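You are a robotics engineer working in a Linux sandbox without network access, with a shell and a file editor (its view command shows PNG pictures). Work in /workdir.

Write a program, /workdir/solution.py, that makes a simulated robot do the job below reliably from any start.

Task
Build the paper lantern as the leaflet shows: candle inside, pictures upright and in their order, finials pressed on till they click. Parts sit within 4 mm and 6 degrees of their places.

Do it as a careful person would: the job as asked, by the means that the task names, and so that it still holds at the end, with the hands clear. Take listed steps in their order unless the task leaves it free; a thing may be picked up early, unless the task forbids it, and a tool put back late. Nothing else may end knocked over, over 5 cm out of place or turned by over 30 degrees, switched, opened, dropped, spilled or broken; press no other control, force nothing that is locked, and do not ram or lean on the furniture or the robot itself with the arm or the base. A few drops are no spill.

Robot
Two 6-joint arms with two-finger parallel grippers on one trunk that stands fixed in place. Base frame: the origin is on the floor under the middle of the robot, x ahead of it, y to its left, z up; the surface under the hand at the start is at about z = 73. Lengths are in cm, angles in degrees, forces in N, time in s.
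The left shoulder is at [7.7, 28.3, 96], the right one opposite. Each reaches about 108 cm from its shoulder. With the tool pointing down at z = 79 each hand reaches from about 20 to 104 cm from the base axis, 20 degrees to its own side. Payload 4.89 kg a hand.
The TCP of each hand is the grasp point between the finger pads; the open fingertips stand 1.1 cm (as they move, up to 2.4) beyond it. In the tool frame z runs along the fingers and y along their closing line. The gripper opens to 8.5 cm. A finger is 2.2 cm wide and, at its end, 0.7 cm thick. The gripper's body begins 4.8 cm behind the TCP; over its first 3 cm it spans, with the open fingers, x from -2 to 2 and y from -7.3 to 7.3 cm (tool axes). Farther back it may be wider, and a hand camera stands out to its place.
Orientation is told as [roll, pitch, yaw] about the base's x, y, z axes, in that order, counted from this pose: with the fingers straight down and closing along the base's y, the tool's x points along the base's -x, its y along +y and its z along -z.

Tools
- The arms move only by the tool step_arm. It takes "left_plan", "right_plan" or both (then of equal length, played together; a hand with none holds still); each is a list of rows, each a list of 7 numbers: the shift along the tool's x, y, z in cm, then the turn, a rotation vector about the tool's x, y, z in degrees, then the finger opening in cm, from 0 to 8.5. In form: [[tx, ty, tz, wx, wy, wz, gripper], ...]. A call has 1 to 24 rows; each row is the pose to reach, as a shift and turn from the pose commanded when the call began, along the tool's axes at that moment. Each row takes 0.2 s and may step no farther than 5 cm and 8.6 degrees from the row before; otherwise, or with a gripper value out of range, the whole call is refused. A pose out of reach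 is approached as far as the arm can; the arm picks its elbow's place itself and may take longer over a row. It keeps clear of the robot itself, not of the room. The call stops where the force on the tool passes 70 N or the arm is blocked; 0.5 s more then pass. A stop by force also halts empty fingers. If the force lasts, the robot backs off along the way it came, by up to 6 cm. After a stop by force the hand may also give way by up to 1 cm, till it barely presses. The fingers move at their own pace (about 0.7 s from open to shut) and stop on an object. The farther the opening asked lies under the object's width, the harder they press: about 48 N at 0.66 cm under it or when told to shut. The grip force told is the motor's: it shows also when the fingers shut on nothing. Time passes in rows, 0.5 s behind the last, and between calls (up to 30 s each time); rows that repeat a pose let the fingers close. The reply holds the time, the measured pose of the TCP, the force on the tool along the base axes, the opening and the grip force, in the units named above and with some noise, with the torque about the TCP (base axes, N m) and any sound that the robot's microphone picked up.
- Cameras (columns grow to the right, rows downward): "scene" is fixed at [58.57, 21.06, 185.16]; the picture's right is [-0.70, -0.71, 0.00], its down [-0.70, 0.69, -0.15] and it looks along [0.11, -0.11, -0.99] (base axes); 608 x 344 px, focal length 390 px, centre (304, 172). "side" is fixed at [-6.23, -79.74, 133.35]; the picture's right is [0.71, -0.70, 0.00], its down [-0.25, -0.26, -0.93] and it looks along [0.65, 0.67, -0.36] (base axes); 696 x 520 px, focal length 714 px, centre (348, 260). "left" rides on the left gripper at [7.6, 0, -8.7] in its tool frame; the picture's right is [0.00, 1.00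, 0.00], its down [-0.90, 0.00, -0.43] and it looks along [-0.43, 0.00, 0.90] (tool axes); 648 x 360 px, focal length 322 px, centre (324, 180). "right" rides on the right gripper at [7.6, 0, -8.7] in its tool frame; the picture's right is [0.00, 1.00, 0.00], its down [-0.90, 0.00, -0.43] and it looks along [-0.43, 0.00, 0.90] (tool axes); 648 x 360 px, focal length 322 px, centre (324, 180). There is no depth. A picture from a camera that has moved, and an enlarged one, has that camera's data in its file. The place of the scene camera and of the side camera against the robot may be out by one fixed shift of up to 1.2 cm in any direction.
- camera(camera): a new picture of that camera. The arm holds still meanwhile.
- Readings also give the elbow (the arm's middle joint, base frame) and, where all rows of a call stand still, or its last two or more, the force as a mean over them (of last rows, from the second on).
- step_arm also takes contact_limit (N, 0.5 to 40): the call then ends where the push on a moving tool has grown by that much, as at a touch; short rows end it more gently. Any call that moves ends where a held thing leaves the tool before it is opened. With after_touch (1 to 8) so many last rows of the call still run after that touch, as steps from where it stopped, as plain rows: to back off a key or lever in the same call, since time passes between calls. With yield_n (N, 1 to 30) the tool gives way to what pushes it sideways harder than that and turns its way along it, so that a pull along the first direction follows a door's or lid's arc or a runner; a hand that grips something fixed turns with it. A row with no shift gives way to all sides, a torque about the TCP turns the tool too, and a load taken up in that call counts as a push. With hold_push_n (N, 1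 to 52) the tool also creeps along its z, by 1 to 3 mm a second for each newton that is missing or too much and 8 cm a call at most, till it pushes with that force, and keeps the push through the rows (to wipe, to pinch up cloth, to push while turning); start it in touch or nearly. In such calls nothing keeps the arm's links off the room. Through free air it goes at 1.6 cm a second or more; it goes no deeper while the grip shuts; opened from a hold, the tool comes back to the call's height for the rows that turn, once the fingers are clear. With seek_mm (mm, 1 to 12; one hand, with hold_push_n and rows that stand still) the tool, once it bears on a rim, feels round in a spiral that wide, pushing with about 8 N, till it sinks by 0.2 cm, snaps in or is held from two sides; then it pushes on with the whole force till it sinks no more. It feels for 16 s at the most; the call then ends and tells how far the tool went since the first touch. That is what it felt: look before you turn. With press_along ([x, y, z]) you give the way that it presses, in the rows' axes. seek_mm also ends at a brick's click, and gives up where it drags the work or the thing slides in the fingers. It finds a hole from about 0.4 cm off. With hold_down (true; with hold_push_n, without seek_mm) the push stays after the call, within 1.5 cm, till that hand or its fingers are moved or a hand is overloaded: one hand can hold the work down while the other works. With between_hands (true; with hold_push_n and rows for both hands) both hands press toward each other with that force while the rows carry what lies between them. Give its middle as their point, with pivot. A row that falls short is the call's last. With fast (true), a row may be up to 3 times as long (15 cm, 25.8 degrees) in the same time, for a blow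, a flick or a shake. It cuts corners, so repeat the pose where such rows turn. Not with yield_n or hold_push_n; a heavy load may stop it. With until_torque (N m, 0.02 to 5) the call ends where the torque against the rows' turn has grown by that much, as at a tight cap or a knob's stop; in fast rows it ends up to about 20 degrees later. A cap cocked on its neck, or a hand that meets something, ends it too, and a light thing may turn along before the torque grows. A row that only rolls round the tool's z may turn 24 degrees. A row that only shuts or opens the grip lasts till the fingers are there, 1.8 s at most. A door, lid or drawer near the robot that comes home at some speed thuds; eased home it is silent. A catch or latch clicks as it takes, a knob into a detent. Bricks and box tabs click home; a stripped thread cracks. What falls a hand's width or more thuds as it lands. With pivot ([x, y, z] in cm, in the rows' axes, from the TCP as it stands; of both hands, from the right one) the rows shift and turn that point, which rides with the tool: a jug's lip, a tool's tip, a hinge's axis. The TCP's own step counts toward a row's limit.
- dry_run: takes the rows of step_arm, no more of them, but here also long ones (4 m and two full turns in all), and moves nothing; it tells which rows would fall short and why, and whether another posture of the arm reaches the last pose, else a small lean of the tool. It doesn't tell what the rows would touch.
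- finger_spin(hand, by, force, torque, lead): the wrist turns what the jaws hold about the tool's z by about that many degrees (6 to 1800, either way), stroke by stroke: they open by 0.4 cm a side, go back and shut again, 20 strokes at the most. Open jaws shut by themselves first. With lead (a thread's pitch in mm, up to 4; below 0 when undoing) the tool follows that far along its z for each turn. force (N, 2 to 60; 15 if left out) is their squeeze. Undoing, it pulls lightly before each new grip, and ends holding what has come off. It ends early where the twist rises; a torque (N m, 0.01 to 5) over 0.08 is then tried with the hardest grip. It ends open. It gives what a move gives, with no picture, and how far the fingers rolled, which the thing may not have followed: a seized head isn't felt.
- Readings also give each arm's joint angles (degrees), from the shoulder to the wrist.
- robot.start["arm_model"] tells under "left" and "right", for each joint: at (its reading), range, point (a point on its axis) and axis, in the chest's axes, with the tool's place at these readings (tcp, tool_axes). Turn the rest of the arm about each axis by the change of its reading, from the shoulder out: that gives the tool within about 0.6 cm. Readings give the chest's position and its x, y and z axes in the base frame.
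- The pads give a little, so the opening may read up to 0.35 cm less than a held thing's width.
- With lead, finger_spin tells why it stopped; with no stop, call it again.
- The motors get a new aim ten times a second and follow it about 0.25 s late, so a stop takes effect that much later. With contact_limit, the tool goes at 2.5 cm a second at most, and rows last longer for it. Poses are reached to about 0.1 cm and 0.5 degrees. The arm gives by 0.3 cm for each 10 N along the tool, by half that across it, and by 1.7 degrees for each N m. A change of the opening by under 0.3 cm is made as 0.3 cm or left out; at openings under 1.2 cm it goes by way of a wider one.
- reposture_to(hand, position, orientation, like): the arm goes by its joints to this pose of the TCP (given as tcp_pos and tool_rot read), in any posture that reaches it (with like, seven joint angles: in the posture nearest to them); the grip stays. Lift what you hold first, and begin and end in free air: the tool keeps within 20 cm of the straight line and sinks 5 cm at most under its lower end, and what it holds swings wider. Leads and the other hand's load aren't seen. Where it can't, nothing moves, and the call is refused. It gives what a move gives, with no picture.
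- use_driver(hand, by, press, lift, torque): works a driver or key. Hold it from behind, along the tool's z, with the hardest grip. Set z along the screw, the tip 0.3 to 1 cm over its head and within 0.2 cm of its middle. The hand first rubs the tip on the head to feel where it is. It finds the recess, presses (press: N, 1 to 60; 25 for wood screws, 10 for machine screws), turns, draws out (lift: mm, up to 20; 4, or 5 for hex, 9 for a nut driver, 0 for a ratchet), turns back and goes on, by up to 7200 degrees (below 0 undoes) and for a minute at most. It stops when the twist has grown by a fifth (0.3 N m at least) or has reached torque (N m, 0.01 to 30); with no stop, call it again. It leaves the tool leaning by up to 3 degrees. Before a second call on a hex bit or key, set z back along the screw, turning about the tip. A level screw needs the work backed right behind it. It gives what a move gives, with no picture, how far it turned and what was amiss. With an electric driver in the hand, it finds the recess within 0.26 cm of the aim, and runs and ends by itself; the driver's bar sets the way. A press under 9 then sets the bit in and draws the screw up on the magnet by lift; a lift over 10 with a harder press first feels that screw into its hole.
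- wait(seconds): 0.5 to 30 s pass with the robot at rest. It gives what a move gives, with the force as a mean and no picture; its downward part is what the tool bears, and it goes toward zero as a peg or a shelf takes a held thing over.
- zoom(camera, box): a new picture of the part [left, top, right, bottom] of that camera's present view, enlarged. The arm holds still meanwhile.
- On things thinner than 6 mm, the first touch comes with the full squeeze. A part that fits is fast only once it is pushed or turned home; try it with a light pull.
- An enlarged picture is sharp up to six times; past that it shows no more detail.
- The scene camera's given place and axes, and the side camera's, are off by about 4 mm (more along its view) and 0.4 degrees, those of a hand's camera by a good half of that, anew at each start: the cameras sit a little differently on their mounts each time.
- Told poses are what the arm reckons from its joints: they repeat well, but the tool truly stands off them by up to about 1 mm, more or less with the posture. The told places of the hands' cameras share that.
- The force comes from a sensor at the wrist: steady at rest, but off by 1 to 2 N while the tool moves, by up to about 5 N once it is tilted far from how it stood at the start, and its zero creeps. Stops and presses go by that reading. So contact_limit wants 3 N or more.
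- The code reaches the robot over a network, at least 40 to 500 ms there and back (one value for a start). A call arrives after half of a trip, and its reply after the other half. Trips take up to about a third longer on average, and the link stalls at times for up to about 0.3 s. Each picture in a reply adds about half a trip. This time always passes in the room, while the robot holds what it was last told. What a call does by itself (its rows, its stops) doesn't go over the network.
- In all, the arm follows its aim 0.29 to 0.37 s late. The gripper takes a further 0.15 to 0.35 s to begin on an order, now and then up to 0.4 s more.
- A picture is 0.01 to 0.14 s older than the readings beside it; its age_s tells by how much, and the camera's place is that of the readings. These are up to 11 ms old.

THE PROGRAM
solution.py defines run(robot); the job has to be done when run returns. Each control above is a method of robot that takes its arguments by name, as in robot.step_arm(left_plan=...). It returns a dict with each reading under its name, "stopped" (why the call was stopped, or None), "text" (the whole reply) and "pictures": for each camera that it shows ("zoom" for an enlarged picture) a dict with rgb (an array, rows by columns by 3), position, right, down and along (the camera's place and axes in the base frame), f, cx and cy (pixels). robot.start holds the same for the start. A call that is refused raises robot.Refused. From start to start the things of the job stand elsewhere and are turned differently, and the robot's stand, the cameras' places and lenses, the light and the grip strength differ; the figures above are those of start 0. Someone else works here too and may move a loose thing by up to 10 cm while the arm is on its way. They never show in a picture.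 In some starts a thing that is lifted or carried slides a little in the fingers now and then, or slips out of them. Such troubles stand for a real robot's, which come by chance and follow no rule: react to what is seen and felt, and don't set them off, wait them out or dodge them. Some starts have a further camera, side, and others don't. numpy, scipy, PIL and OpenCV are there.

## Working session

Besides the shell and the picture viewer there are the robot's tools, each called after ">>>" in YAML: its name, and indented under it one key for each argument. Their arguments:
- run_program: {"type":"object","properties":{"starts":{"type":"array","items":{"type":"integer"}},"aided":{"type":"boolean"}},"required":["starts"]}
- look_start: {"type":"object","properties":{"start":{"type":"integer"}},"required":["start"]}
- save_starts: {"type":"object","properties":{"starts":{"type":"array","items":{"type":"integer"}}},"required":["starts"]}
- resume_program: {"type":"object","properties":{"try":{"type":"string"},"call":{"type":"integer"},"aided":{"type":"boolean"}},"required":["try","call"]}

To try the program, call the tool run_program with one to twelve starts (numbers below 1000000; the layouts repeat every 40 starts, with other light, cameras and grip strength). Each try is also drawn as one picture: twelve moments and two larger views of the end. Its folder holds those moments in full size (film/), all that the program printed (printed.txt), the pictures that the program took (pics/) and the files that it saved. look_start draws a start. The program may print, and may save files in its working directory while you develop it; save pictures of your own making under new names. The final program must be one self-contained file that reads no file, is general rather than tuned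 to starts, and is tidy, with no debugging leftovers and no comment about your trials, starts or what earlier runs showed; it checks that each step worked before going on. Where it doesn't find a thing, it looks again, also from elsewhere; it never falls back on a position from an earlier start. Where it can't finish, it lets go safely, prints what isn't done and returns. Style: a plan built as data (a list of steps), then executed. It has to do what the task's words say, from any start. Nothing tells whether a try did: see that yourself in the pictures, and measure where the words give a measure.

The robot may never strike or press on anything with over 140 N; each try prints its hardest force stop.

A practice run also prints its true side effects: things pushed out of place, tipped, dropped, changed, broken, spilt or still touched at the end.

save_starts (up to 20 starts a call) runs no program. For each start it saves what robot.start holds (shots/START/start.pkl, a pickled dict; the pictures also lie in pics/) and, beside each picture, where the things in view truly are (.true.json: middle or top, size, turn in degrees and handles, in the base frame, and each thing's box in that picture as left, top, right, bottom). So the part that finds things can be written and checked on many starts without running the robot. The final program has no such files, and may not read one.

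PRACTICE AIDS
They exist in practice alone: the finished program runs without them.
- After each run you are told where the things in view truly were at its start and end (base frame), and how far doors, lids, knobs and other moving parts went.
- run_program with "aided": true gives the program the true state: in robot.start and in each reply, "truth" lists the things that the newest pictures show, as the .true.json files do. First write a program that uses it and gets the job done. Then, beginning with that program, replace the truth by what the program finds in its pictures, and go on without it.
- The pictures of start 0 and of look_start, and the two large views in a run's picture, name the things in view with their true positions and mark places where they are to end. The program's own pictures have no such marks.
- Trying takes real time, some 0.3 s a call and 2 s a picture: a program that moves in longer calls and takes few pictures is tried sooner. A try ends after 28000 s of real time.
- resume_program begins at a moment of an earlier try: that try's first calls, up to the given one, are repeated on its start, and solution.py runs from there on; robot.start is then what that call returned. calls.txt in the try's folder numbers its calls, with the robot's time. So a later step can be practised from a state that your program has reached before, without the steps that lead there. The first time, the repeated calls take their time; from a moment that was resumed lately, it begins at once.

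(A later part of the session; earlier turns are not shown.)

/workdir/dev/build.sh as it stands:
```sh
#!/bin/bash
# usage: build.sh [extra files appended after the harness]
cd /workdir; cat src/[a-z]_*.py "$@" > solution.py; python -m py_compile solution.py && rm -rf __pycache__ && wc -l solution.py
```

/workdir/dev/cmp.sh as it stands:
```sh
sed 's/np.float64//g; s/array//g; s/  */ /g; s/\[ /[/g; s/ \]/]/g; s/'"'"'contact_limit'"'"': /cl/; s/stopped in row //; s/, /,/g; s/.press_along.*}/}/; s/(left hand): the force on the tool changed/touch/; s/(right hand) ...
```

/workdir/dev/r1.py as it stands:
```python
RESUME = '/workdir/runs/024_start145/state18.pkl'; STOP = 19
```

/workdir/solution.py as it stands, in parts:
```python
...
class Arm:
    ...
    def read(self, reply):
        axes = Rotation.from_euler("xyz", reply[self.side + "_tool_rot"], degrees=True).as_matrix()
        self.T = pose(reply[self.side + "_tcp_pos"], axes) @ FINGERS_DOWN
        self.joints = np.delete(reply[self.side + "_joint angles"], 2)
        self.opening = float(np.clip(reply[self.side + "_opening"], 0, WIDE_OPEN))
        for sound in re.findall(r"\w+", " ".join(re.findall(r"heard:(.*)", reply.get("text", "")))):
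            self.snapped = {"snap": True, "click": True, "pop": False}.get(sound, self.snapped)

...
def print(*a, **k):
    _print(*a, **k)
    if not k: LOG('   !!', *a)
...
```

>>> resume_program:
  try: "024_start145"
  call: 454

```text
start 145: the program ran to its end; ended at 994 s after 47 calls; force stops 0; side effects: none; picture: runs/025_start145/film.png
truly, at the start (base frame, cm): lantern plinth middle [88.9, -9.8, 74.8], turned 137.0 degrees; lantern post middle [97.0, 34.5, 84.0], turned -90.0 degrees; lantern post middle [97.0, 28.5, 84.0], turned -90.0 degrees; lantern post middle [97.0, 22.5, 84.0], turned -90.0 degrees; lantern post middle [97.0, 16.5, 84.0], turned -90.0 degrees; plum panel middle [77.3, -32.1, 80.1], turned -99.0 degrees; lattice strip middle [83.0, -46.0, 75.1], turned -99.0 degrees; orchid panel middle [85.2, -33.4, 80.1], turned -99.0 degrees; lattice strip middle [79.1, -45.3, 75.1], turned -99.0 degrees; chrysanthemum panel middle [73.4, -31.4, 80.1], turned -99.0 degrees; lattice strip middle [75.2, -44.7, 75.1], turned -99.0 degrees; bamboo panel middle [81.3, -32.7, 80.1], turned -99.0 degrees; lattice strip middle [71.2, -44.1, 75.1], turned -99.0 degrees; candle holder middle [81.4, 36.1, 74.5], turned 166.0 degrees; battery candle middle [71.1, 33.1, 77.4], turned 164.0 degrees; top frame middle [92.9, -46.2, 74.9], turned -99.0 degrees
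truly, at the end (base frame, cm): lantern plinth middle [79.3, -11.8, 74.8], turned 156.0 degrees; lantern post middle [76.5, -4.6, 84.7], turned -114.0 degrees; lantern post middle [72.0, -14.6, 84.7], turned -114.0 degrees; lantern post middle [86.6, -9.0, 84.7], turned -114.0 degrees; lantern post middle [82.1, -19.1, 84.7], turned -114.0 degrees; plum panel middle [74.3, -9.6, 82.7], turned -114.0 degrees; lattice strip middle [74.2, -9.6, 91.1], turned -114.0 degrees; orchid panel middle [77.0, -16.8, 82.7], turned -24.0 degrees; lattice strip middle [81.5, -6.8, 91.1], turned -24.0 degrees; chrysanthemum panel middle [84.3, -14.0, 82.7], turned -114.0 degrees; lattice strip middle [84.4, -14.0, 91.1], turned -114.0 degrees; bamboo panel middle [81.5, -6.8, 82.7], turned 156.0 degrees; lattice strip middle [77.1, -16.8, 91.1], turned -24.0 degrees; candle holder middle [79.3, -11.8, 77.1], turned 142.0 degrees; battery candle middle [79.2, -11.7, 80.5], turned 140.0 degrees; top frame middle [79.3, -11.8, 93.5], turned -114.0 degrees
the lantern is built
```

```bash
cd /workdir && tail -9 runs/025_start145/log.txt | cut -c1-330; echo "RESUME = '/workdir/runs/024_start141/state19.pkl'" > dev/r1.py && dev/build.sh dev/debug.py dev/r1.py
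```

```text
   #495 l n=18 g=4.0  -> [49.9, 48.02, 112.86] [-0.1, -0.1, 0.2] o=4.0 F=[-0.5, -0.5, -0.1]  
   #496 r n=13 g=0.0  -> [86.31, -9.08, 103.25] [0.1, -8.1, 0.1] o=0.0 F=[0.0, 0.3, -0.5]  
   #497 r n=21 g=0.0 {'contact_limit': 4} -> [86.28, -9.08, 99.18] [-0.3, -7.8, 0.2] o=0.0 F=[0.3, -0.2, -0.4]  
   #498 r n=6 g=0.0 {'contact_limit': 4} -> [86.23, -9.07, 98.81] [-0.3, -7.7, 0.2] o=0.0 F=[0.5, -0.1, 1.1] stopped in row 5 (right hand): the force on the tool changed 
   #499 r n=8 g=0.0 {'hold_push_n': 52, 'press_along': [0.07009756199369321, -0.0, 0.9975401404457495]} -> [86.59, -9.01, 98.61] [0.0, -9.6, 0.1] o=0.0 F=[-1.2, -0.7, 50.0]  heard: snap
   #500 r n=12 g=0.0  -> [86.39, -9.16, 101.48] [-0.2, -6.2, 0.2] o=0.0 F=[0.8, 0.7, -1.0]  
   #501 r n=15 g=0.0  -> [49.8, -47.86, 112.91] [-0.1, 0.0, -0.3] o=0.0 F=[0.7, 0.1, -0.6]  
   !! the lantern is built
== end call 501 t=994 real=158
2277 solution.py
```

>>> resume_program:
  try: "024_start141"
  call: 489

```text
start 141: the program ran to its end; ended at 1218 s after 130 calls; force stops 0; side effects: none; picture: runs/026_start141/film.png
truly, at the start (base frame, cm): lantern plinth middle [89.4, 9.6, 74.8], turned -162.0 degrees; lantern post middle [92.0, 49.5, 84.0], turned -90.0 degrees; lantern post middle [92.0, 43.5, 84.0], turned -90.0 degrees; lantern post middle [92.0, 37.5, 84.0], turned -90.0 degrees; lantern post middle [92.0, 31.5, 84.0], turned -90.0 degrees; plum panel middle [68.8, -17.2, 80.1], turned -87.0 degrees; lattice strip middle [77.3, -29.6, 75.1], turned -87.0 degrees; orchid panel middle [76.8, -16.8, 80.1], turned -87.0 degrees; lattice strip middle [73.3, -29.8, 75.1], turned -87.0 degrees; chrysanthemum panel middle [64.8, -17.4, 80.1], turned -87.0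 degrees; lattice strip middle [69.3, -30.0, 75.1], turned -87.0 degrees; bamboo panel middle [72.8, -17.0, 80.1], turned -87.0 degrees; lattice strip middle [65.3, -30.2, 75.1], turned -87.0 degrees; candle holder middle [68.9, 42.6, 74.5], turned -91.0 degrees; battery candle middle [65.0, 58.7, 77.0], turned 13.0 degrees; top frame middle [87.0, -27.7, 74.9], turned -87.0 degrees
truly, at the end (base frame, cm): lantern plinth middle [69.4, 3.7, 74.8], turned 171.0 degrees; lantern post middle [64.8, 9.9, 84.7], turned -99.0 degrees; lantern post middle [63.2, -0.9, 84.7], turned -98.0 degrees; lantern post middle [75.7, 8.3, 84.7], turned -99.0 degrees; lantern post middle [74.0, -2.6, 84.7], turned -99.0 degrees; plum panel middle [64.0, 4.5, 82.7], turned -98.0 degrees; lattice strip middle [64.0, 4.5, 91.1], turned -99.0 degrees; orchid panel middle [68.6, -1.8, 82.7], turned 171.0 degrees; lattice strip middle [70.3, 9.1, 91.1], turned -9.0 degrees; chrysanthemum panel middle [74.9, 2.8, 82.7], turned -99.0 degrees; lattice strip middle [74.9, 2.8, 91.1], turned -99.0 degrees; bamboo panel middle [70.3, 9.1, 82.7], turned -9.0 degrees; lattice strip middle [68.7, -1.8, 91.1], turned -8.0 degrees; candle holder middle [69.4, 3.7, 77.1], turned -129.0 degrees; battery candle middle [69.4, 3.6, 80.5], turned -40.0 degrees; top frame middle [69.4, 3.7, 93.5], turned -98.0 degrees
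the finial is not between the fingers: looking for it
the lantern is built
```

```bash
cd /workdir && grep -v "move finial" runs/026_start141/log.txt | sed 's/np.float64//g; s/array//g; s/  */ /g; s/\[ /[/g; s/, /,/g' | cut -c1-190 | head -62; grep -n "heard" runs/026_start141/log.txt | cut -c1-40,150-330
```

```text
== 19 finial 3 call 490 t=0 real=1
 fit1 [1] lid 0.85 [0.01 0.13 0.01 0. 0. 0. ]
 #492 l n=12 g=8.5 -> [72.86,49.36,90.83] [0.2,25.6,-14.9] o=8.51 F=[0.1,-1.3,-0.6] 
 fit2 [2] finial 0.90 [-0.24 0.04 0.01 0. 0. 0.84]
 fit3 [2] finial 0.79 [-0.25 0.01 -0. 0. 0. 3.62]
 fit4 [3] finial 0.98 [0.01 -0.02 0. 0. 0. 2.21]
 #495 l n=16 g=6.5 -> [66.73,51.55,82.72] [12.0,-0.1,96.6] o=6.51 F=[0.8,-1.0,0.0] 
 fit5 [4] finial 1.00 [-0.07 0.09 0.01 0. 0. 0.15]
 fit6 [4] finial 0.82 [-0.09 0.12 0. 0. 0. 0.73]
 #497 l n=3 g=4.0 -> [66.7,51.63,82.73] [12.0,-0.1,96.5] o=4.05 F=[0.7,-1.5,-0.7] 
 #498 l n=18 g=4.0 {'contact_limit': 7} -> [65.32,51.45,76.3] [12.0,-0.1,96.5] o=4.05 F=[0.2,-0.7,0.2] 
 fit7 [5] finial 0.98 [0.01 0.01 0.02 0. 0. -0.28]
 #500 l n=2 g=0.0 -> [65.32,51.45,76.33] [12.0,-0.1,96.5] o=1.89 F=[-0.1,-0.7,0.5] 
 #501 l n=9 g=0.0 {'contact_limit': 15} -> [65.32,51.44,80.38] [12.0,-0.1,96.5] o=1.89 F=[0.5,-0.9,-0.4] 
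 #502 l n=10 g=0.0 -> [70.7,45.6,80.36] [12.1,-0.3,30.1] o=1.89 F=[0.3,0.1,0.6] 
 #503 l n=1 g=0.0 -> [70.7,45.61,80.36] [12.1,-0.3,30.2] o=1.89 F=[0.6,0.0,0.2] 
 #504 l n=18 g=0.0 {'contact_limit': 4} -> [70.73,45.62,76.33] [12.1,-0.3,30.2] o=1.89 F=[0.9,-0.5,1.6] stopped in row 18 (left hand): the force on the tool changed 
 #505 l n=2 g=4.0 -> [70.73,45.62,76.33] [12.1,-0.3,30.2] o=4.0 F=[0.8,-0.5,1.3] 
 #506 l n=5 g=4.0 -> [71.36,44.5,82.67] [12.1,-0.3,30.2] o=4.0 F=[-0.2,-0.4,1.0] 
 #507 l n=4 g=6.5 -> [72.14,46.96,82.52] [-0.1,10.9,29.9] o=6.51 F=[0.4,-1.0,0.0] 
 fit8 [6] finial 0.98 [0.16 -0.16 0. 0. 0. -0.41]
 fit9 [6] finial 0.71 [0.13 -0.18 -0. 0. 0. -0.11]
 #509 l n=3 g=4.0 -> [72.21,46.79,82.52] [-0.1,10.8,29.4] o=4.0 F=[0.5,-0.4,0.1] 
 #510 l n=18 g=4.0 {'contact_limit': 7} -> [71.19,46.14,76.13] [-0.1,10.8,29.4] o=4.0 F=[0.1,-0.7,0.1] 
 fit10 [7] finial 0.99 [0. 0.03 0.01 0. 0. 0.31]
 #512 l n=2 g=0.0 -> [71.19,46.14,76.13] [-0.1,10.8,29.4] o=1.89 F=[0.0,-0.6,0.2] 
 #513 l n=9 g=0.0 {'contact_limit': 15} -> [71.22,46.16,80.1] [-0.1,10.8,29.4] o=1.89 F=[0.5,-0.6,-0.5] 
 #514 l n=19 g=0.0 -> [61.5,-0.27,98.77] [3.0,-79.4,-26.3] o=1.89 F=[2.5,4.4,5.0] 
 #515 r n=15 g=8.5 -> [63.18,-13.61,107.02] [0.0,-52.5,89.8] o=8.51 F=[-3.1,-0.1,1.8] 
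 fit11 [8,9] finial 0.97 [0.04 0.01 -0.06 -0.06 -1.6 0.18] | plinth+ 0.94 [-0.02 0.09 0.11 0. 0. -0.45]
 #518 l n=3 g=0.0 {'contact_limit': 6} -> [61.45,-0.2,97.62] [2.0,-77.5,-25.4] o=1.89 F=[1.9,3.8,5.5] 
 fit12 [10,11] finial 0.99 [0.01 0. -0.02 -0.01 0.03 0.18] | plinth+ 0.90 [-0.04 -0.02 0.07 0. 0. -0.05]
 hover 2 calls [-0.05 0.04 -0.01 0.33 0.12 0. ]
 #523 l n=13 g=0.0 {'contact_limit': 8} -> [61.46,-0.21,96.59] [2.0,-77.5,-25.4] o=1.89 F=[2.9,4.0,5.7] 
 #524 l n=12 g=0.0 {'contact_limit': 7} -> [61.44,-0.21,96.13] [0.3,-77.7,-23.8] o=1.89 F=[3.1,4.0,7.0] stopped in row 11 (left hand): the force on the tool changed 
 lower finial left 0.19 (0,0,0)
 #525 l n=2 g=4.0 -> [61.44,-0.21,96.13] [0.3,-77.7,-23.8] o=4.0 F=[2.9,3.9,5.9] 
 #526 l n=5 g=4.0 -> [55.67,2.34,97.57] [0.3,-77.7,-23.8] o=4.0 F=[2.9,4.0,5.4] 
 fit13 [12] finial 0.98 [0.01 0.06 0.09 -0.09 -0.06 -0.01]
 #528 r n=15 g=8.5 -> [49.87,-48.0,113.01] [0.0,0.0,-0.3] o=8.51 F=[0.7,1.5,0.0] 
 #529 l n=15 g=0.0 -> [63.03,-0.91,103.47] [0.3,0.3,-0.1] o=0.0 F=[0.4,-0.9,1.4] 
 #530 l n=21 g=0.0 {'contact_limit': 4} -> [63.07,-0.92,99.32] [0.3,0.3,-0.2] o=0.0 F=[0.3,-0.7,1.7] 
 #531 l n=6 g=0.0 {'contact_limit': 4} -> [63.08,-0.91,98.98] [0.3,0.3,-0.2] o=0.0 F=[0.8,-0.2,2.4] stopped in row 5 (left hand): the force on the tool changed 
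 #532 l n=8 g=0.0 {'hold_push_n': 52,'press_along': [-0.0,-0.0,0.9999999999989999]} -> [63.32,-1.09,98.77] [-0.3,-1.1,-0.2] o=0.0 F=[0.1,0.3,52.8] heard: snap
 #533 l n=12 g=0.0 -> [62.97,-0.72,102.17] [0.5,1.0,0.2] o=0.0 F=[0.4,-0.7,0.8] 
== 20 finial 4 call 533 t=1059 real=129
 #534 l n=12 g=8.5 -> [78.9,36.55,93.26] [-0.1,5.9,29.9] o=8.51 F=[0.3,-1.2,1.0] 
 fit14 [13] lid 1.00 [-0.03 -0.07 0.02 0. 0. 0. ]
 fit15 [14] finial 0.98 [-0. 0.14 0. 0. 0. 0.28]
 #537 l n=7 g=6.5 -> [72.01,57.17,81.93] [0.0,-14.8,45.2] o=6.51 F=[1.1,-0.5,2.3] 
 fit16 [15] finial 0.96 [0. -0.04 0.01 0. 0. -0.5 ]
 fit17 [15] finial 0.66 [0.01 -0.02 0. 0. 0. -3.79]
 #539 l n=3 g=4.0 -> [72.01,57.18,81.93] [0.0,-14.8,45.2] o=4.05 F=[1.0,-0.3,2.3] 
 #540 l n=18 g=4.0 {'contact_limit': 7} -> [73.28,58.35,75.75] [0.0,-14.8,45.2] o=4.05 F=[0.6,-0.1,2.6] 
 fit18 [16] finial 0.28 [0.81 -0.7 0. 0. 0. -1.38]
 #542 l n=6 g=4.0 -> [72.04,57.18,81.96] [0.0,-14.8,45.2] o=4.05 F=[0.9,-0.2,1.9] 
 !! the finial is not between the fingers: looking for it
 #543 l n=2 g=4.0 -> [72.05,57.18,81.96] [0.0,-14.8,45.2] o=4.05 F=[1.0,-0.1,1.7] 
 #544 r n=2 g=8.5 -> [49.89,-48.0,112.99] [0.0,0.0,-0.2] o=8.51 F=[0.2,0.9,0.1] 
 #545 l n=6 g=8.5 -> [75.02,60.15,91.98] [0.0,5.6,45.1] o=8.51 F=[0.4,-1.1,0.3] 
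 fit19 [17] finial 0.20 [0.36 0.08 0. 0. 0. -0.44]
 fit20 [17] finial 0.22 [0.07 0.23 0. 0. 0. -0.08]
74:   #532 l n=8 g=0.0 {'hold_push_n': 5 0.3, 52.8]  heard: snap
206:   #592 l n=8 g=0.0 {'hold_push_n':  -0.5, 50.8]  heard: snap
```

```bash
cd /workdir && dev/build.sh && python - <<'E'
import ast,re,collections
src=open('solution.py').read(); tree=ast.parse(src)
defs=[]
for n in ast.walk(tree):
    if isinstance(n,(ast.FunctionDef,ast.ClassDef)): defs.append(n.name)
for n in tree.body:
    if isinstance(n,ast.Assign):
        for t in n.targets:
            defs+= [x.id for x in ast.walk(t) if isinstance(x,ast.Name)]
    if isinstance(n,(ast.Import,ast.ImportFrom)): defs+=[(a.asname or a.name) for a in n.names]
for d in defs:
    if len(re.findall(r'\b'+d+r'\b',src))<2 and not d.startswith('__'): print('unused',d)
for f in ast.walk(tree):
    if isinstance(f,ast.FunctionDef):
        used={x.id for x in ast.walk(f) if isinstance(x,ast.Name) and isinstance(x.ctx,ast.Load)}
        for a in f.args.args:
            if a.arg not in used and a.arg!='self': print('unused arg',f.name,a.arg)
        for x in ast.walk(f):
            if isinstance(x,ast.Name) and isinstance(x.ctx,ast.Store) and x.id not in used and x.id!='_': print('unused var',f.name,x.id)
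attrs=collections.Counter(x.attr for x in ast.walk(tree) if isinstance(x,ast.Attribute) and isinstance(x.ctx,ast.Load))
for x in ast.walk(tree):
    if isinstance(x,ast.Attribute) and isinstance(x.ctx,ast.Store) and x.attr not in attrs: print('unused attr',x.attr)
print(max(map(len,src.split('\n'))), [i+1 for i,l in enumerate(src.split('\n')) if len(l)>132])
E
grep -n "#" solution.py | grep -v "# ------"; grep -n "print(\|open(\|truth\|pickle" solution.py; cat src/c_vision.py
```

```text
2176 solution.py
unused WORK_AREA
132 []
1910:ARM_GIVE = np.array([0.5, 0.5, 1.0])  # how much the arm yields to a force along each of the tool's axes
1998:            print(f"{lost}: looking for it")
2009:            print(f"{trouble}: trying another hold")
2069:            print(f"{lost}: looking for it")
2158:            print(f"while clearing the {arm.side} hand: {trouble}")
2172:            print(f"{name}: {trouble}")
2176:    print("not done: " + ", ".join(to_do) if to_do else "the lantern is built")


# ---------------------------------------------------------------- pictures

class Picture:
    """A hand camera's picture, with the robot's own parts that stood in view as balls."""

    def __init__(self, arm, data, position, robot_balls):
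        self.arm, self.balls, self.shift = arm, robot_balls, np.zeros(3)
        self.rgb = np.asarray(data["rgb"], np.float32)
        self.focal, self.centre = data["f"], np.array([data["cx"], data["cy"]])
        axes = Rotation.from_matrix(np.column_stack([data["right"], data["down"], data["along"]])).as_matrix()
        self.hand = pose(position, axes @ CAMERA[:3, :3].T)

    def camera(self):
        return pose(self.shift) @ self.hand @ CAMERA @ self.arm.mount

    def eye(self):
        return self.camera()[:3, 3]

    def pixels(self, points):
        seen = apply(inverse(self.camera()), points)
        return self.centre + self.focal * seen[..., :2] / np.maximum(seen[..., 2:], 0.01)

    def covers(self, points, border=3):
        uv = self.pixels(points)
        return np.all((uv > border) & (uv < np.array(self.rgb.shape[1::-1]) - border), axis=-1)

    def colours(self, points):
        """The colours at a two-dimensional array of points."""
        uv = np.clip(self.pixels(points) - 0.5, -9, 9999).astype(np.float32)
        return cv2.remap(self.rgb, uv[..., 0], uv[..., 1], cv2.INTER_LINEAR, borderMode=cv2.BORDER_REPLICATE)

    def free(self, known):
        """1 at the pixels that show neither the robot nor the known things, else 0."""
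        free = np.ones(self.rgb.shape[:2], np.uint8)
        for ball, seen in zip(self.balls, apply(inverse(self.camera()), self.balls[:, :3])):
            if seen[2] > ball[3] + 1:
                u, v = np.clip(self.pixels(ball[:3]), -9999, 9999)
                radius = self.focal * (ball[3] + 0.2) * np.linalg.norm(seen) / seen[2] ** 2
                cv2.circle(free, (int(u), int(v)), int(radius), 0, -1)
        for thing in known:
            for solid in thing.shape.solids:
                points = apply(thing.T, outline(solid, 0.25))
                if points[:, 2].max() > TABLE + TRAY_FLOOR + 0.3 and apply(inverse(self.camera()), points)[:, 2].min() > 1:
                    cv2.fillConvexPoly(free, cv2.convexHull(np.clip(self.pixels(points), -9999, 9999).astype(np.int32)), 0)
        return free.astype(np.float32)

    def ridges(self, known):
        """For each pixel, the way that an edge runs there as a doubled angle, and whether it is free."""
        smooth, free = cv2.GaussianBlur(self.rgb, (0, 0), 0.8), self.free(known)
        gx, gy = (cv2.Sobel(smooth, cv2.CV_32F, *order, scale=0.125) for order in ((1, 0), (0, 1)))
        power = (gx ** 2 + gy ** 2).mean(2) + (0.045 * (smooth.mean(2) + 25)) ** 2
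        field = np.dstack([(gy ** 2 - gx ** 2).mean(2) / power, -2 * (gx * gy).mean(2) / power])
        return np.dstack([cv2.GaussianBlur(field, (0, 0), 0.9) * free[..., None], free])


def facing_edges(things, eye, others=None):
    """The edges of the things that show from the eye, in the base frame."""
    rows = np.vstack([np.c_[apply(t.T, t.shape.edges[:, :3]),
                            (t.shape.edges[:, 3:12].reshape(-1, 3) @ t.T[:3, :3].T).reshape(-1, 9),
                            t.shape.edges[:, 12:]] for t in things])
    sight = unit(eye - rows[:, :3])
    first, second = (sight * rows[:, 6:9]).sum(1), (sight * rows[:, 9:12]).sum(1)
    keep = np.where(rows[:, 12] > 0, first * second < 0, np.maximum(first, second) > 0.02)
    keep &= np.abs((sight * rows[:, 3:6]).sum(1)) < 0.985
    rows, sight = rows[keep], sight[keep]
    lifted = rows[:, :3] + 0.03 * (rows[:, 6:9] + rows[:, 9:12])
    hidden = Solids(things).hide(lifted, eye, -0.02)
    if others is not None:
        hidden |= others.hide(lifted + 0.2 * sight, eye)
    return rows[~hidden]


# ---------------------------------------------------------------- searching the table

def sweep(picture, things, known, xs, ys, yaws):
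    """How well the things' edges match the picture, and how much of them shows, by yaw and place."""
    match, shown = np.zeros((2, len(yaws), len(xs), len(ys)), np.float32)
    ridges, into, tile = picture.ridges(known), inverse(picture.camera()), 40
    for i, j in itertools.product(range(0, len(xs), tile), range(0, len(ys), tile)):
        places = np.stack(np.meshgrid(xs[i:i + tile], ys[j:j + tile], [0.0], indexing="ij"), -1)[:, :, 0]
        middle = places.mean((0, 1))
        if not picture.covers(middle + things[0].middle(), -40):
            continue
        shifts = ((places - middle).reshape(-1, 3) @ into[:3, :3].T).astype(np.float32)
        for k, yaw in enumerate(yaws):
            rows = facing_edges(placed(things, upright(middle, yaw)), picture.eye())
            rows = rows[np.random.default_rng(0).permutation(len(rows))[:120]]
            run = unit(picture.pixels(rows[:, :3] + 0.1 * rows[:, 3:6]) - picture.pixels(rows[:, :3]))
            x, y, z = shifts.T[:, :, None] + apply(into, rows[:, :3]).T[:, None].astype(np.float32)
            scale = np.float32(picture.focal) / np.maximum(z, 1)
            u, v = (w * scale + np.float32(centre - 0.5) for w, centre in zip((x, y), picture.centre))
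            found = cv2.remap(ridges, u, v, cv2.INTER_NEAREST).reshape(len(shifts), -1)
            weights = np.zeros((len(rows), 3, 2), np.float32)
            weights[:, 0, 0], weights[:, 1, 0] = run[:, 0] ** 2 - run[:, 1] ** 2, 2 * run[:, 0] * run[:, 1]
            weights[:, 2, 1] = 1
            sums = (found @ weights.reshape(-1, 2) / len(rows)).T.reshape(2, *places.shape[:2])
            match[k, i:i + tile, j:j + tile], shown[k, i:i + tile, j:j + tile] = sums
    return match, shown


def likely_places(pictures, things, known, area, yaws=(0,), step=0.3, count=4):
    """The poses in the area (x, x, y, y) at which the things match best, with their merits."""
    xs, ys = np.arange(area[0], area[1], step), np.arange(area[2], area[3], step)
    match, shown = 0, 0.5
    for picture in pictures:
        one, seen = sweep(picture, things, known, xs, ys, yaws)
        match, shown = match + (one + maximum_filter(one, (1, 3, 3))) / 2, shown + seen
    merit = match / shown
    best = merit.max(0)
    peaks = np.argwhere(best == maximum_filter(best, 1 + 2 * int(1.5 / step)))
    peaks = peaks[np.argsort(-best[tuple(peaks.T)])[:count]]
    return [(upright([xs[i], ys[j], 0], yaws[merit[:, i, j].argmax()]), float(best[i, j])) for i, j in peaks]


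def pose_merits(views, rows, axes, places):
    """How well the edges match the views (picture, ridges) in each of many poses."""
    match, shown = 0, 0.15 * len(rows) * len(views)
    for picture, ridges in views:
        into = inverse(picture.camera())
        R, origin = (into[:3, :3] @ axes).astype(np.float32), apply(into, places).astype(np.float32)
        (x, y, z), (dx, dy, dz) = np.moveaxis([R @ rows[:, :3].T + origin[..., None], R @ rows[:, 3:6].T], 2, 1)
        eye = -np.einsum("nji,nj->ni", R, origin)
        first, second = (eye @ face.T - (rows[:, :3] * face).sum(1) for face in (rows[:, 6:9], rows[:, 9:12]))
        u, v = x / np.maximum(z, 1), y / np.maximum(z, 1)
        du, dv = dx - u * dz, dy - v * dz
        length = np.hypot(du, dv) + np.float32(1e-3)
        weight = np.where(rows[:, 12] > 0, first * second < 0, np.maximum(first, second) > 0) * length
        u, v = (w * np.float32(picture.focal) + np.float32(centre - 0.5) for w, centre in zip((u, v), picture.centre))
        found = cv2.remap(ridges, u, v, cv2.INTER_NEAREST)
        match += (weight * (found[..., 0] * (du ** 2 - dv ** 2) + found[..., 1] * 2 * du * dv) / length ** 2).sum(1)
        shown += (weight * found[..., 2]).sum(1)
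    return match / shown


def likely_poses(pictures, shape, known, rests, low, high, count=5):
    """Poses of any tilt, with the middle between low and high, in which the shape matches the pictures best."""
    random, size = np.random.default_rng(len(pictures)), 240000
    rows = shape.edges[random.permutation(len(shape.edges))[:100]].astype(np.float32)
    rows[:, :3] -= shape.middle
    turns = (Rotation.from_rotvec(random.uniform(0, 2 * math.pi, (size, 1)) * Z)
             * Rotation.from_rotvec(random.normal(size=(size, 3)) * random.uniform(0, 0.8, (size, 1)) * (X + Y))
             * Rotation.from_matrix(np.array(rests)[random.integers(len(rests), size=size), :3, :3]))
    places = low + np.subtract(high, low) * random.uniform(size=(size, 3)) ** (1, 1, 2)
    ridges, reach = [picture.ridges(known) for picture in pictures], np.linalg.norm(rows[:, :3], axis=1).max()
    for blur, keep in ((5, 6000), (4, 3000), (3, 1500), (2, 700), (1.2, 300), (0.7, 150), (0.4, 150)):
        views = [(picture, np.dstack([cv2.GaussianBlur(field[..., :2], (0, 0), blur) - cv2.blur(field[..., :2], (31, 31)),
                                      cv2.GaussianBlur(field[..., 2], (0, 0), blur)])) for picture, field in zip(pictures, ridges)]
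        merit = np.concatenate([pose_merits(views, rows, turns[k:k + 4000].as_matrix(), places[k:k + 4000])
                                for k in range(0, len(places), 4000)])
        best = np.argsort(-merit)[:keep]
        turns, places, merit = turns[best], places[best], merit[best]
        for _ in range(12):
            steps = 0.12 * blur * random.normal(size=(keep, 6)) * random.uniform(size=(keep, 1))
            tried, moved = Rotation.from_rotvec(1.5 * steps[:, 3:] / reach) * turns, places + steps[:, :3]
            better = np.maximum(pose_merits(views, rows, tried.as_matrix(), moved) - merit, 0)
            turns[better > 0], places[better > 0], merit = tried[better > 0], moved[better > 0], merit + better
    found = []
    for k in np.argsort(-merit):
        if all(np.linalg.norm(places[k] - apply(T, shape.middle)) > 1 for T in found):
            found.append(pose(places[k], turns[k].as_matrix()) @ pose(-shape.middle))
    return found[:count]


# ---------------------------------------------------------------- fitting shapes to pictures

class Trace:
    """The edges that one picture should show of some things, and the contrast found across them."""

    def __init__(self, picture, things, others, reach):
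        self.picture, eye = picture, picture.eye()
        rows = facing_edges(things, eye, others)
        rows = rows[picture.covers(rows[:, :3])]
        rows = rows[~balls_hide(picture.balls, rows[:, :3], eye)]
        self.points, self.count, sight = rows[:, :3], len(rows), unit(eye - rows[:, :3])
        self.across = unit(np.cross(sight, rows[:, 3:6]))
        self.across *= np.where((self.across * (rows[:, 9:12] + 1e-3 * rows[:, 6:9])).sum(1) < 0, -1, 1)[:, None]
        if self.count:
            self.grain = np.median(np.linalg.norm(eye - self.points, axis=1)) / picture.focal
            self.scan(np.cross(sight, self.across), rows[:, 13], reach)

    def scan(self, along, shade, reach):
        self.step = max(0.5 * self.grain, reach / 150)
        self.middle = math.ceil((reach + 4 * self.grain) / self.step)
        self.offsets = np.arange(-self.middle, self.middle + 1) * self.step
        line = self.points[:, None] + self.offsets[None, :, None] * self.across[:, None]
        width = max(1.5 * self.grain, 0.04)
        profile = np.mean([self.picture.colours(line + s * width * along[:, None]) for s in (-1, -0.5, 0, 0.5, 1)], 0)
        blur = max(0.9 * self.grain, 0.018) / self.step
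        slope = gaussian_filter1d(profile, blur, axis=1, order=1) * blur * 2.5
        self.slope = np.where(shade[:, None] == 0, np.linalg.norm(slope, axis=2) / 1.73,
                              np.maximum(slope.mean(2) * shade[:, None], 0))
        self.slope *= self.picture.covers(line, 1)
        level = gaussian_filter1d(profile.mean(2), 2 * blur, axis=1) + 25
        self.contrast = np.tanh(self.slope / level / 0.16)

    def rates(self, frame):
        """How far each edge moves across itself for each of the six motions in this frame."""
        arm, across = (self.points - frame[:3, 3]) @ frame[:3, :3], self.across @ frame[:3, :3]
        return np.c_[across, np.radians(np.cross(arm, across))]

    def peaks(self, window):
        """For each edge, the offset of the clearest contrast near it, and how clear that is."""
        window = max(window, 1.2 * self.grain)
        slope = self.slope
        crest = np.zeros(slope.shape, bool)
        crest[:, 1:-1] = (slope[:, 1:-1] > slope[:, :-2]) & (slope[:, 1:-1] >= slope[:, 2:])
        merit = crest * self.contrast * np.exp(-0.5 * (self.offsets / window) ** 2)
        i, k = np.arange(self.count), np.clip(merit.argmax(1), 1, slope.shape[1] - 2)
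        before, at, after = slope[i, k - 1], slope[i, k], slope[i, k + 1]
        fine = 0.5 * (before - after) / np.minimum(before - 2 * at + after, -1e-6)
        return self.offsets[k] + self.step * np.clip(fine, -1, 1), self.contrast[i, k] * crest[i, k]

    def weighed_peaks(self, window):
        offsets, clear = self.peaks(window)
        weights = clear ** 2 / (1 + (offsets / max(window, self.grain)) ** 2) ** 2
        return offsets, weights * min(1.0, 40 / self.count) / (0.04 ** 2 + self.grain ** 2)

    def agreement(self):
        offsets, clear = self.peaks(0.05)
        return float(np.mean(np.minimum(clear / 0.5, 1) * (np.abs(offsets) < max(0.06, 0.9 * self.grain))))


class Body:
    """Things that a fit moves as one.

    spread holds the likely size of the six motions in the frame, and search the range that is
    tried first.  After the fit, in_view counts the edges that the pictures should show, and
    agreement is the share of them that they confirm.
    """

    def __init__(self, things, frame, spread, search):
        self.things, self.origin, self.spread, self.search = things, frame, np.array(spread, float), search
        self.six, self.agreement, self.in_view = np.zeros(6), 0.0, 0

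    def frame(self):
        return pose(self.origin[:3, :3] @ self.six[:3]) @ self.origin

    def motion(self):
        return self.origin @ nudge(self.six) @ inverse(self.origin)

    def placed(self):
        return placed(self.things, self.motion())

    def accept(self, riders=()):
        """Moves the things, and those that ride on them, to where the fit has found them."""
        for thing in {*self.things, *riders}:
            thing.T = rigid(self.motion() @ thing.T)
        self.origin, self.six = self.frame(), np.zeros(6)

    def traces(self, pictures, others, reach):
        things = self.placed()
        found = [Trace(picture, things, others, reach) for picture in pictures]
        return [trace for trace in found if trace.count >= 6]

    def seek(self, pictures, others):
        size = max(np.linalg.norm(t.corners() - self.origin[:3, 3], axis=1).max() for t in self.things)
        for span in np.outer((1, 0.25), self.search):
            reach = np.linalg.norm(span[:3]) + 0.6 * size * math.radians(np.linalg.norm(span[3:]))
            found = self.traces(pictures, others, reach)
            if found:
                self.six += best_guess(found, self.frame(), span)


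def best_guess(found, frame, spread):
    """The motion within the spread that lays the most edges on contrast."""
    rates = [trace.rates(frame) for trace in found]
    random = np.random.default_rng(0)
    scale = np.sqrt(np.mean(np.vstack(rates) ** 2, axis=0))
    guesses, span = np.zeros((1, 6)), spread.copy()
    for children, keep in ((4000, 24), (160, 12), (160, 6), (160, 1)):
        offspring = guesses[:, None] + span * random.uniform(-1, 1, (len(guesses), children, 6))
        guesses = np.clip(np.vstack([guesses, offspring.reshape(-1, 6)]), -spread, spread)
        slack = 0.09 * np.linalg.norm(span * scale)
        merit = -0.03 * ((guesses / np.maximum(spread, 1e-6)) ** 2).sum(1)
        for trace, rate in zip(found, rates):
            contrast = gaussian_filter1d(maximum_filter(trace.contrast, (1, 1 + 2 * int(slack / trace.step))),
                                         max(0.5, slack / trace.step), axis=1)
            contrast -= contrast.mean(1, keepdims=True)
            contrast[:, [0, -1]] = 0
            k = np.clip(np.rint(guesses @ rate.T / trace.step) + trace.middle, 0, 2 * trace.middle).astype(int)
            merit += contrast[np.arange(trace.count), k].sum(1) / sum(t.count for t in found)
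        guesses, span = guesses[np.argsort(-merit)[:keep]], span / 2.5
    return guesses[0]


def solve(equations, spread, so_far):
    """The step of the unknowns that best meets (rates, offsets, weights), given their likely size."""
    rate, offset, weight = (np.concatenate(column) for column in zip(*equations))
    rate = rate * spread
    normal = rate.T @ (rate * weight[:, None]) + np.eye(len(spread))
    return spread * np.linalg.solve(normal, rate.T @ (weight * offset) - so_far / np.maximum(spread, 1e-6))


ARM_DOUBT = 0.06


def fit(pictures, bodies, others):
    """Moves the bodies till their edges lie on those in the pictures.

    The first picture's arm sets the scale of places; the other arm may stand a little off it.
    """
    own = [picture for picture in pictures if picture.arm is pictures[0].arm]
    foreign = [picture for picture in pictures if picture not in own]
    spread, shift = np.concatenate([body.spread for body in bodies] + [[2 * ARM_DOUBT] * 3]), np.zeros(3)

    def blockers(body):
        return others + [thing for rest in bodies if rest is not body for thing in rest.placed()]

    def equation(k, trace, window, moved):
        rate = np.zeros((trace.count, len(spread)))
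        rate[:, 6 * k:6 * k + 6] = trace.rates(bodies[k].frame())
        rate[:, -3:] = -trace.across * (trace.picture in foreign)
        offset, weight = trace.weighed_peaks(window)
        return rate, offset + rate[:, 6 * k:6 * k + 6] @ moved, weight

    def advance(equations):
        if equations:
            step = solve(equations, spread, np.concatenate([body.six for body in bodies] + [shift]))
            for k, body in enumerate(bodies):
                body.six += step[6 * k:6 * k + 6]
            shift[:] += step[-3:]
            for picture in foreign:
                picture.shift = shift

    for body in bodies:
        body.seek(pictures, Solids(blockers(body)))
    equations = []
    for (k, body), group in itertools.product(enumerate(bodies), (own, foreign) if foreign else ()):
        alone = Body(body.placed(), body.frame(), body.spread + (0.1, 0.1, 0.1, 0, 0, 0), (0.25, 0.25, 0.2, 0, 0, 0))
        fit(group, [alone], blockers(body))
        if alone.agreement > 0.5:
            equations += [equation(k, trace, 0.04, alone.six) for trace in alone.traces(group, Solids(blockers(body)), 0.12)]
    advance(equations)
    for window in (0.12, 0.08, 0.05, 0.035, 0.035)[bool(equations):]:
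        equations = []
        for k, body in enumerate(bodies):
            found = body.traces(pictures, Solids(blockers(body)), 3 * window)
            counts = [min(trace.count, 60) for trace in found]
            body.agreement = sum(n * trace.agreement() for n, trace in zip(counts, found)) / max(sum(counts), 16)
            body.in_view = sum(trace.count for trace in found)
            equations += [equation(k, trace, window, np.zeros(6)) for trace in found]
        advance(equations)
    for picture in foreign:
        picture.shift = np.zeros(3)


def calibrate(pictures, plinth, others):
    """Finds how each camera sits on its mount from many views of the plinth; gives each view's miss."""
    arms = list({picture.arm: 0 for picture in pictures})
    spread = np.r_[[5, 5, 0.05, 0, 0, 10], np.tile([0.3] * 6 + [ARM_DOUBT] * 3, len(arms))]
    total, misses = np.zeros(len(spread)), []
    for _ in range(4):
        equations, misses = [], []
        for picture in pictures:
            body = Body([plinth], plinth.T, [1, 1, 1, 0.5, 0.5, 2], [1, 1, 0.5, 0, 0, 2])
            fit([picture], [body], others)
            back, column = plinth.T @ inverse(body.placed()[0].T), 6 + 9 * arms.index(picture.arm)
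            for trace in body.traces([picture], Solids(others), 0.2) if body.agreement > 0.5 else []:
                offset, weight = trace.weighed_peaks(0.05)
                offset += ((trace.points - apply(back, trace.points)) * trace.across).sum(1)
                offset += trace.across @ total[column + 6:column + 9]
                rate = np.zeros((trace.count, len(spread)))
                rate[:, :6] = trace.rates(plinth.T)
                rate[:, column:column + 9] = np.c_[-trace.rates(picture.camera()), -trace.across]
                equations.append((rate, offset, weight))
                misses.append(math.sqrt(np.average(offset ** 2, weights=weight + 1e-9)))
        if not equations:
            break
        step = solve(equations, spread, total)
        total += step
        plinth.T = plinth.T @ nudge(step[:6])
        for k, arm in enumerate(arms):
            arm.mount = arm.mount @ nudge(step[6 + 9 * k:12 + 9 * k])
    return misses
```

```bash
cd /workdir && sed -n 1,214p src/e_survey.py
```

```text
# ---------------------------------------------------------------- finding the parts

WORK_AREA = (56, 110, -62, 85)
PICTURES = {"plum": (0.7, -0.5, -0.1), "orchid": (-0.6, 0.6, 0.0), "chrysanthemum": (0.5, 0.4, -0.9),
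            "bamboo": (-0.5, -0.1, 0.8)}
FLAT_SPREAD, FLAT_SEARCH = (1, 1, 0.2, 0, 0, 3), (0.7, 0.7, 0, 0, 0, 3)


def on_table(x=0.0, y=0.0, height=0.0, yaw=0.0):
    return upright((x, y, TABLE + height), yaw)


def resting(shape, tipped):
    """The pose in which the shape rests with its middle over the origin, after it is tipped so."""
    T = pose(-apply(tipped, shape.middle) * (X + Y)) @ tipped
    return raised(T, -min(apply(T, outline(solid))[:, 2].min() for solid in shape.solids))


UPRIGHT, ON_ITS_SIDE = np.eye(4), turn(Y, 90)
RESTS = {shape: [resting(shape, tipped) for tipped in ways] for shape, ways in (
    (HOLDER, [UPRIGHT]), (CANDLE, [UPRIGHT, ON_ITS_SIDE]), (LID, [UPRIGHT]), (FINIAL, [ON_ITS_SIDE, UPRIGHT]),
    (POST, [ON_ITS_SIDE]), (FRAME, [UPRIGHT]), (PANEL, [UPRIGHT]),
    (STRIP, [UPRIGHT, turn(X, 90), turn(Y, 90), turn(Y, -90)]))}
LARGE = {
    "plinth": ([Thing("plinth", PLINTH, on_table())], np.arange(-45, 45, 3)),
    "stand": ([Thing("stand", STAND, on_table())] + [Thing("post", POST, on_table(0, y, 0.5)) for y in (-9, -3, 3, 9)],
              np.arange(-16, 17, 2)),
    "rack": ([Thing("rack", RACK, on_table())]
             + [Thing(name, shape, on_table(x, y, TRAY_FLOOR, 90)) for x in (0, 4, 8, 12)
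                for name, shape, y in (("panel", PANEL, 0), ("strip", STRIP, -12.8))], np.arange(-24, 25, 2)),
    "frame": ([Thing("frame", FRAME, on_table(height=1.4))], np.arange(-45, 45, 3)),
}


def overview(bench, round_number):
    """Pictures of the whole table; each round takes them from other places."""
    x, sideways, height, lean = ((58, 0, 115, 12), (66, 10, 118, 0), (56, -9, 112, 20))[round_number]
    pictures = []
    for arm, places in ((bench.right, (-6, -30)), (bench.left, (16, 38, 60))):
        bench.park(bench.other(arm))
        for y in places:
            bench.travel(arm, hand_pose((x, y + sideways, height), 0, lean), WIDE_OPEN)
            pictures.append(bench.picture(arm))
    return pictures


def find_large(bench, pictures, name, area):
    """Finds a large thing, with what stands in it, in the overview; takes more pictures if need be."""
    things, yaws = LARGE[name]
    for round_number in range(3):
        if len(pictures) <= 5 * round_number:
            pictures += overview(bench, round_number)
        bodies = [(merit, Body(placed(things, place), place @ on_table(), FLAT_SPREAD, FLAT_SEARCH))
                  for place, merit in likely_places(pictures, things, bench.things, area, yaws, 0.35, 2) if merit > 0.12]
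        for _, body in bodies:
            fit(pictures, [body], bench.things)
        for _, body in sorted(bodies, key=lambda pair: -pair[0] - pair[1].agreement):
            if body.agreement > 0.4:
                body.accept()
                bench.things += body.things
                return body.things[0]
    raise Trouble(f"the {name} was not found")


def tune_cameras(bench, plinth):
    """Looks at the plinth from all round with each hand, to learn how the cameras sit."""
    for _ in range(2):
        pictures = []
        for arm in (bench.left, bench.right):
            bench.park(bench.other(arm))
            out = unit((plinth.middle() - apply(MIRROR[arm.side], SHOULDER)) * (X + Y))
            for angle, elevation in ((0, 50), (75, 80), (150, 80), (-75, 80), (-40, 55)):
                sight = apply(turn(Z, angle), out)
                heading = math.degrees(math.atan2(sight[1], sight[0]))
                poses = [view_pose(plinth.middle(), heading, elevation + tip, distance, 0)
                         for tip in (0, 15, 30) for distance in (42, 48)]
                clear = [T for T in poses if bench.room(arm).at(T, WIDE_OPEN) > TRAVEL_MARGIN]
                if clear:
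                    bench.travel(arm, clear[0])
                    pictures.append(bench.picture(arm, plinth.corners(), 1.0))
        settle_on(pictures[-2:], bench, plinth)
        misses = calibrate(pictures, plinth, bench.besides([plinth]))
        if len(misses) >= 6 and max(misses) < 0.1:
            return
    raise Trouble("the views of the plinth do not agree")


def settle_on(pictures, bench, thing, reach=1.2):
    """Corrects the place of a thing that stands flat; tells whether the pictures show it there."""
    body = Body([thing], pose(thing.middle()), FLAT_SPREAD, (reach, reach, 0, 0, 0, 4))
    fit(pictures, [body], bench.besides([thing]))
    if body.agreement > 0.5:
        body.accept()
    return body.agreement > 0.5


def find_bin(bench, pictures):
    """Marks the largest pink thing, a bin with its contents, as something to keep clear of."""
    xs, ys = np.arange(50, 115, 0.5), np.arange(-70, 110, 0.5)
    grid = np.stack(np.meshgrid(xs, ys, [TABLE + 1], indexing="ij"), -1)[:, :, 0]
    votes = np.zeros((2, len(xs), len(ys)))
    for picture in pictures:
        uv = np.clip(picture.pixels(grid), -9, 9999).astype(np.float32)
        free = cv2.remap(picture.free(bench.things), uv[..., 0], uv[..., 1], cv2.INTER_NEAREST) > 0
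        red, green, blue = np.moveaxis(cv2.GaussianBlur(picture.colours(grid), (0, 0), 1) + 4, -1, 0)
        tint = red * blue / green ** 2
        plain = tint[free & (grid[..., 0] > 72) & (grid[..., 0] < 92)]
        if len(plain):
            votes += [free & (tint > 1.35 * np.median(plain)), free]
    pink = cv2.morphologyEx((votes[0] > 0.6 * votes[1]).astype(np.uint8), cv2.MORPH_OPEN, np.ones((3, 3)))
    count, labels, stats, _ = cv2.connectedComponentsWithStats(pink)
    if count > 1 and stats[1:, cv2.CC_STAT_AREA].max() > 400:
        points = grid[labels == 1 + stats[1:, cv2.CC_STAT_AREA].argmax()]
        (x, y), (far_x, far_y) = points[:, :2].min(0) - 0.5, points[:, :2].max(0) + 0.5
        bench.things.append(fixed("bin", block((x, far_x), (y, far_y + 10), (TABLE, TABLE + 8.8)),
                                  block((x + 3, far_x - 3), (y + 2, far_y + 10), (TABLE, TABLE + 12))))


def table_edge(pictures, y, nearest):
    """The x of the table's front edge about y; nearest is the x of the nearest thing that stands on it."""
    xs, ys = np.arange(nearest + 1, nearest - 10, -0.2), np.arange(y - 15, y + 15, 0.5)
    grid = np.stack(np.meshgrid(xs, ys, [TABLE], indexing="ij"), -1)[:, :, 0]
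    slopes = [np.ma.masked_where(~picture.covers(grid), np.linalg.norm(
        gaussian_filter1d(np.log(picture.colours(grid) + 20), 1.0, axis=0, order=1), axis=2)) for picture in pictures]
    steps = np.ma.median(np.ma.hstack(slopes), axis=1).filled(0)
    return xs[np.argmax(steps > 0.7 * steps.max())] if steps.max() > 0.06 else nearest - 1


def name_panels(bench):
    """Tells the four pictures apart by the colour of their paper."""
    panels, colours = bench.named("panel"), []
    tops = np.array([apply(panel.T, (x, 0, PANEL_HEIGHT - 1.5)) for panel in panels for x in (-4, 4)])
    bench.park(bench.left)
    bench.look_at(bench.right, tops, (50, 58), merit=lambda sight: 2 * abs(sight @ panels[0].T[:3, 1]))
    picture = bench.picture(bench.right, tops, 4.0)
    for panel in panels:
        face = 0.3 * np.sign((picture.eye() - panel.middle()) @ panel.T[:3, 1])
        points = apply(panel.T, list(itertools.product(np.linspace(-3.6, 3.6, 12), [face], np.linspace(6, 12.2, 14))))
        points = points[picture.covers(points) & ~Solids(bench.besides([panel])).hide(points, picture.eye(), 0.25)]
        if len(points) < 10:
            raise Trouble("a panel's picture is hidden")
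        colours.append(np.log(np.median(picture.colours(points[None])[0], axis=0) + 4))
    tints = np.array(colours) - np.mean(colours, axis=0)
    tints = unit(tints - tints.mean(1, keepdims=True))
    names = max(itertools.permutations(PICTURES), key=lambda names: np.sum(tints * [PICTURES[name] for name in names]))
    for panel, name in zip(panels, names):
        panel.name = name + " panel"


def floor_under(bench, point):
    """The height of the lantern's roof, the tray or the table under the point."""
    if point[2] > TABLE + ROOF:
        return TABLE + ROOF
    trays = Solids(bench.named("stand") + bench.named("rack"))
    return TABLE + TRAY_FLOOR * (trays.gap(np.array([[point[0], point[1], TABLE + 0.1, 0]])) < 0)


def set_down(bench, thing):
    """Puts the thing at the height at which it rests on what is under it."""
    lowest = min(apply(thing.T, outline(solid))[:, 2].min() for solid in thing.shape.solids)
    thing.T = raised(thing.T, floor_under(bench, thing.middle()) - lowest)


def headings(shape, rest):
    """The turns about the vertical that make a difference to the look of a resting part."""
    if lies(rest):
        return np.arange(0, 360, 30 if shape is FINIAL else 12 if shape in (CANDLE, HOLDER, LID) else 4)
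    return np.arange(-45, 45, 3) if shape is FRAME else np.arange(0, 180, 4) if shape in (PANEL, STRIP) else np.zeros(1)


def best_turned(picture, part, others, angles, spread, search):
    """Fits the part from each of these turns about the vertical; gives the best confirmed body."""
    frame = pose(part.middle())
    bodies = [Body(placed([part], frame @ turn(Z, angle) @ inverse(frame)), frame, spread, search) for angle in angles]
    for body in bodies:
        fit([picture], [body], others)
    return max(bodies, key=lambda body: (body.agreement - 0.75) * min(body.in_view, 130) / 130)


def confirm(bench, arm, guess, yaws):
    """Checks a guess of a loose part on an enlarged picture; gives the pose found, or None."""
    set_down(bench, guess)
    if not (bench.sees(arm, guess.corners()) or bench.look_at(arm, guess.corners())):
        return None
    twist = 0 if len(yaws) == 1 else min(yaws[1] - yaws[0], 20)
    angles = range(0, 360, 30 if guess.shape is FINIAL else 180) if twist else (0,)
    best = best_turned(bench.picture(arm, guess.corners(), 2.0), guess, bench.things, angles,
                       (1, 1, 0.1, 0, 0, twist), (0.9, 0.9, 0, 0, 0, twist))
    return rigid(best.placed()[0].T) if best.agreement > 0.68 and (best.agreement - 0.6) * best.in_view > 11 else None


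def pick_out(bench, arm, pictures, wanted, area, known, level=TRAY_FLOOR / 2, rest_count=None):
    """Books those of the wanted parts that the newest pictures show in the area, and strikes them off."""
    for shape in dict.fromkeys(part.shape for part in wanted):
        for rest in RESTS[shape][:rest_count]:
            alike, yaws = [part for part in wanted if part.shape is shape], headings(shape, rest)
            model = [Thing("sought", shape, on_table(height=level) @ rest)]
            for place, merit in likely_places(pictures[-2:], model, known, area, yaws, 0.2, len(alike) + 3) if alike else ():
                guess = placed(model, place)[0]
                room = Solids(known).gap(np.array([[*guess.middle()[:2], TABLE + level + 1.4, 0]]))
                T = confirm(bench, arm, guess, yaws) if alike and merit > 0.12 and room > 0.5 else None
                if T is not None:
                    alike[-1].T = T
                    bench.things.append(alike[-1])
                    wanted.remove(alike.pop())


def pick_out_tumbled(bench, arm, pictures, wanted, area):
    """Like pick_out, for parts that have come to rest on or against other things."""
    ys = (area[2] - 10, area[3] + 10)
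    clutter = [fixed("table's edge", block((bench.front - 2, bench.front + 0.6), ys, (TABLE, TABLE + 0.8))),
               fixed("leaflet", block((bench.back - 2, bench.back + 9), ys, (TABLE, TABLE + 9)))]
```

```bash
cd /workdir && sed -i '/^WORK_AREA = /d' src/e_survey.py && dev/build.sh && cp solution.py keep/v027.py && md5sum solution.py && ls runs | sed 's/.*start//' | sort -n | uniq | tail -5 | tr '\n' ' '; df -h /workdir | tail -1
```

```text
2175 solution.py
a1a85b728f162ad173483bc5c1989f0e  solution.py
141 142 143 144 145 /dev/vda        252G  7.2G   74G   9% /
```

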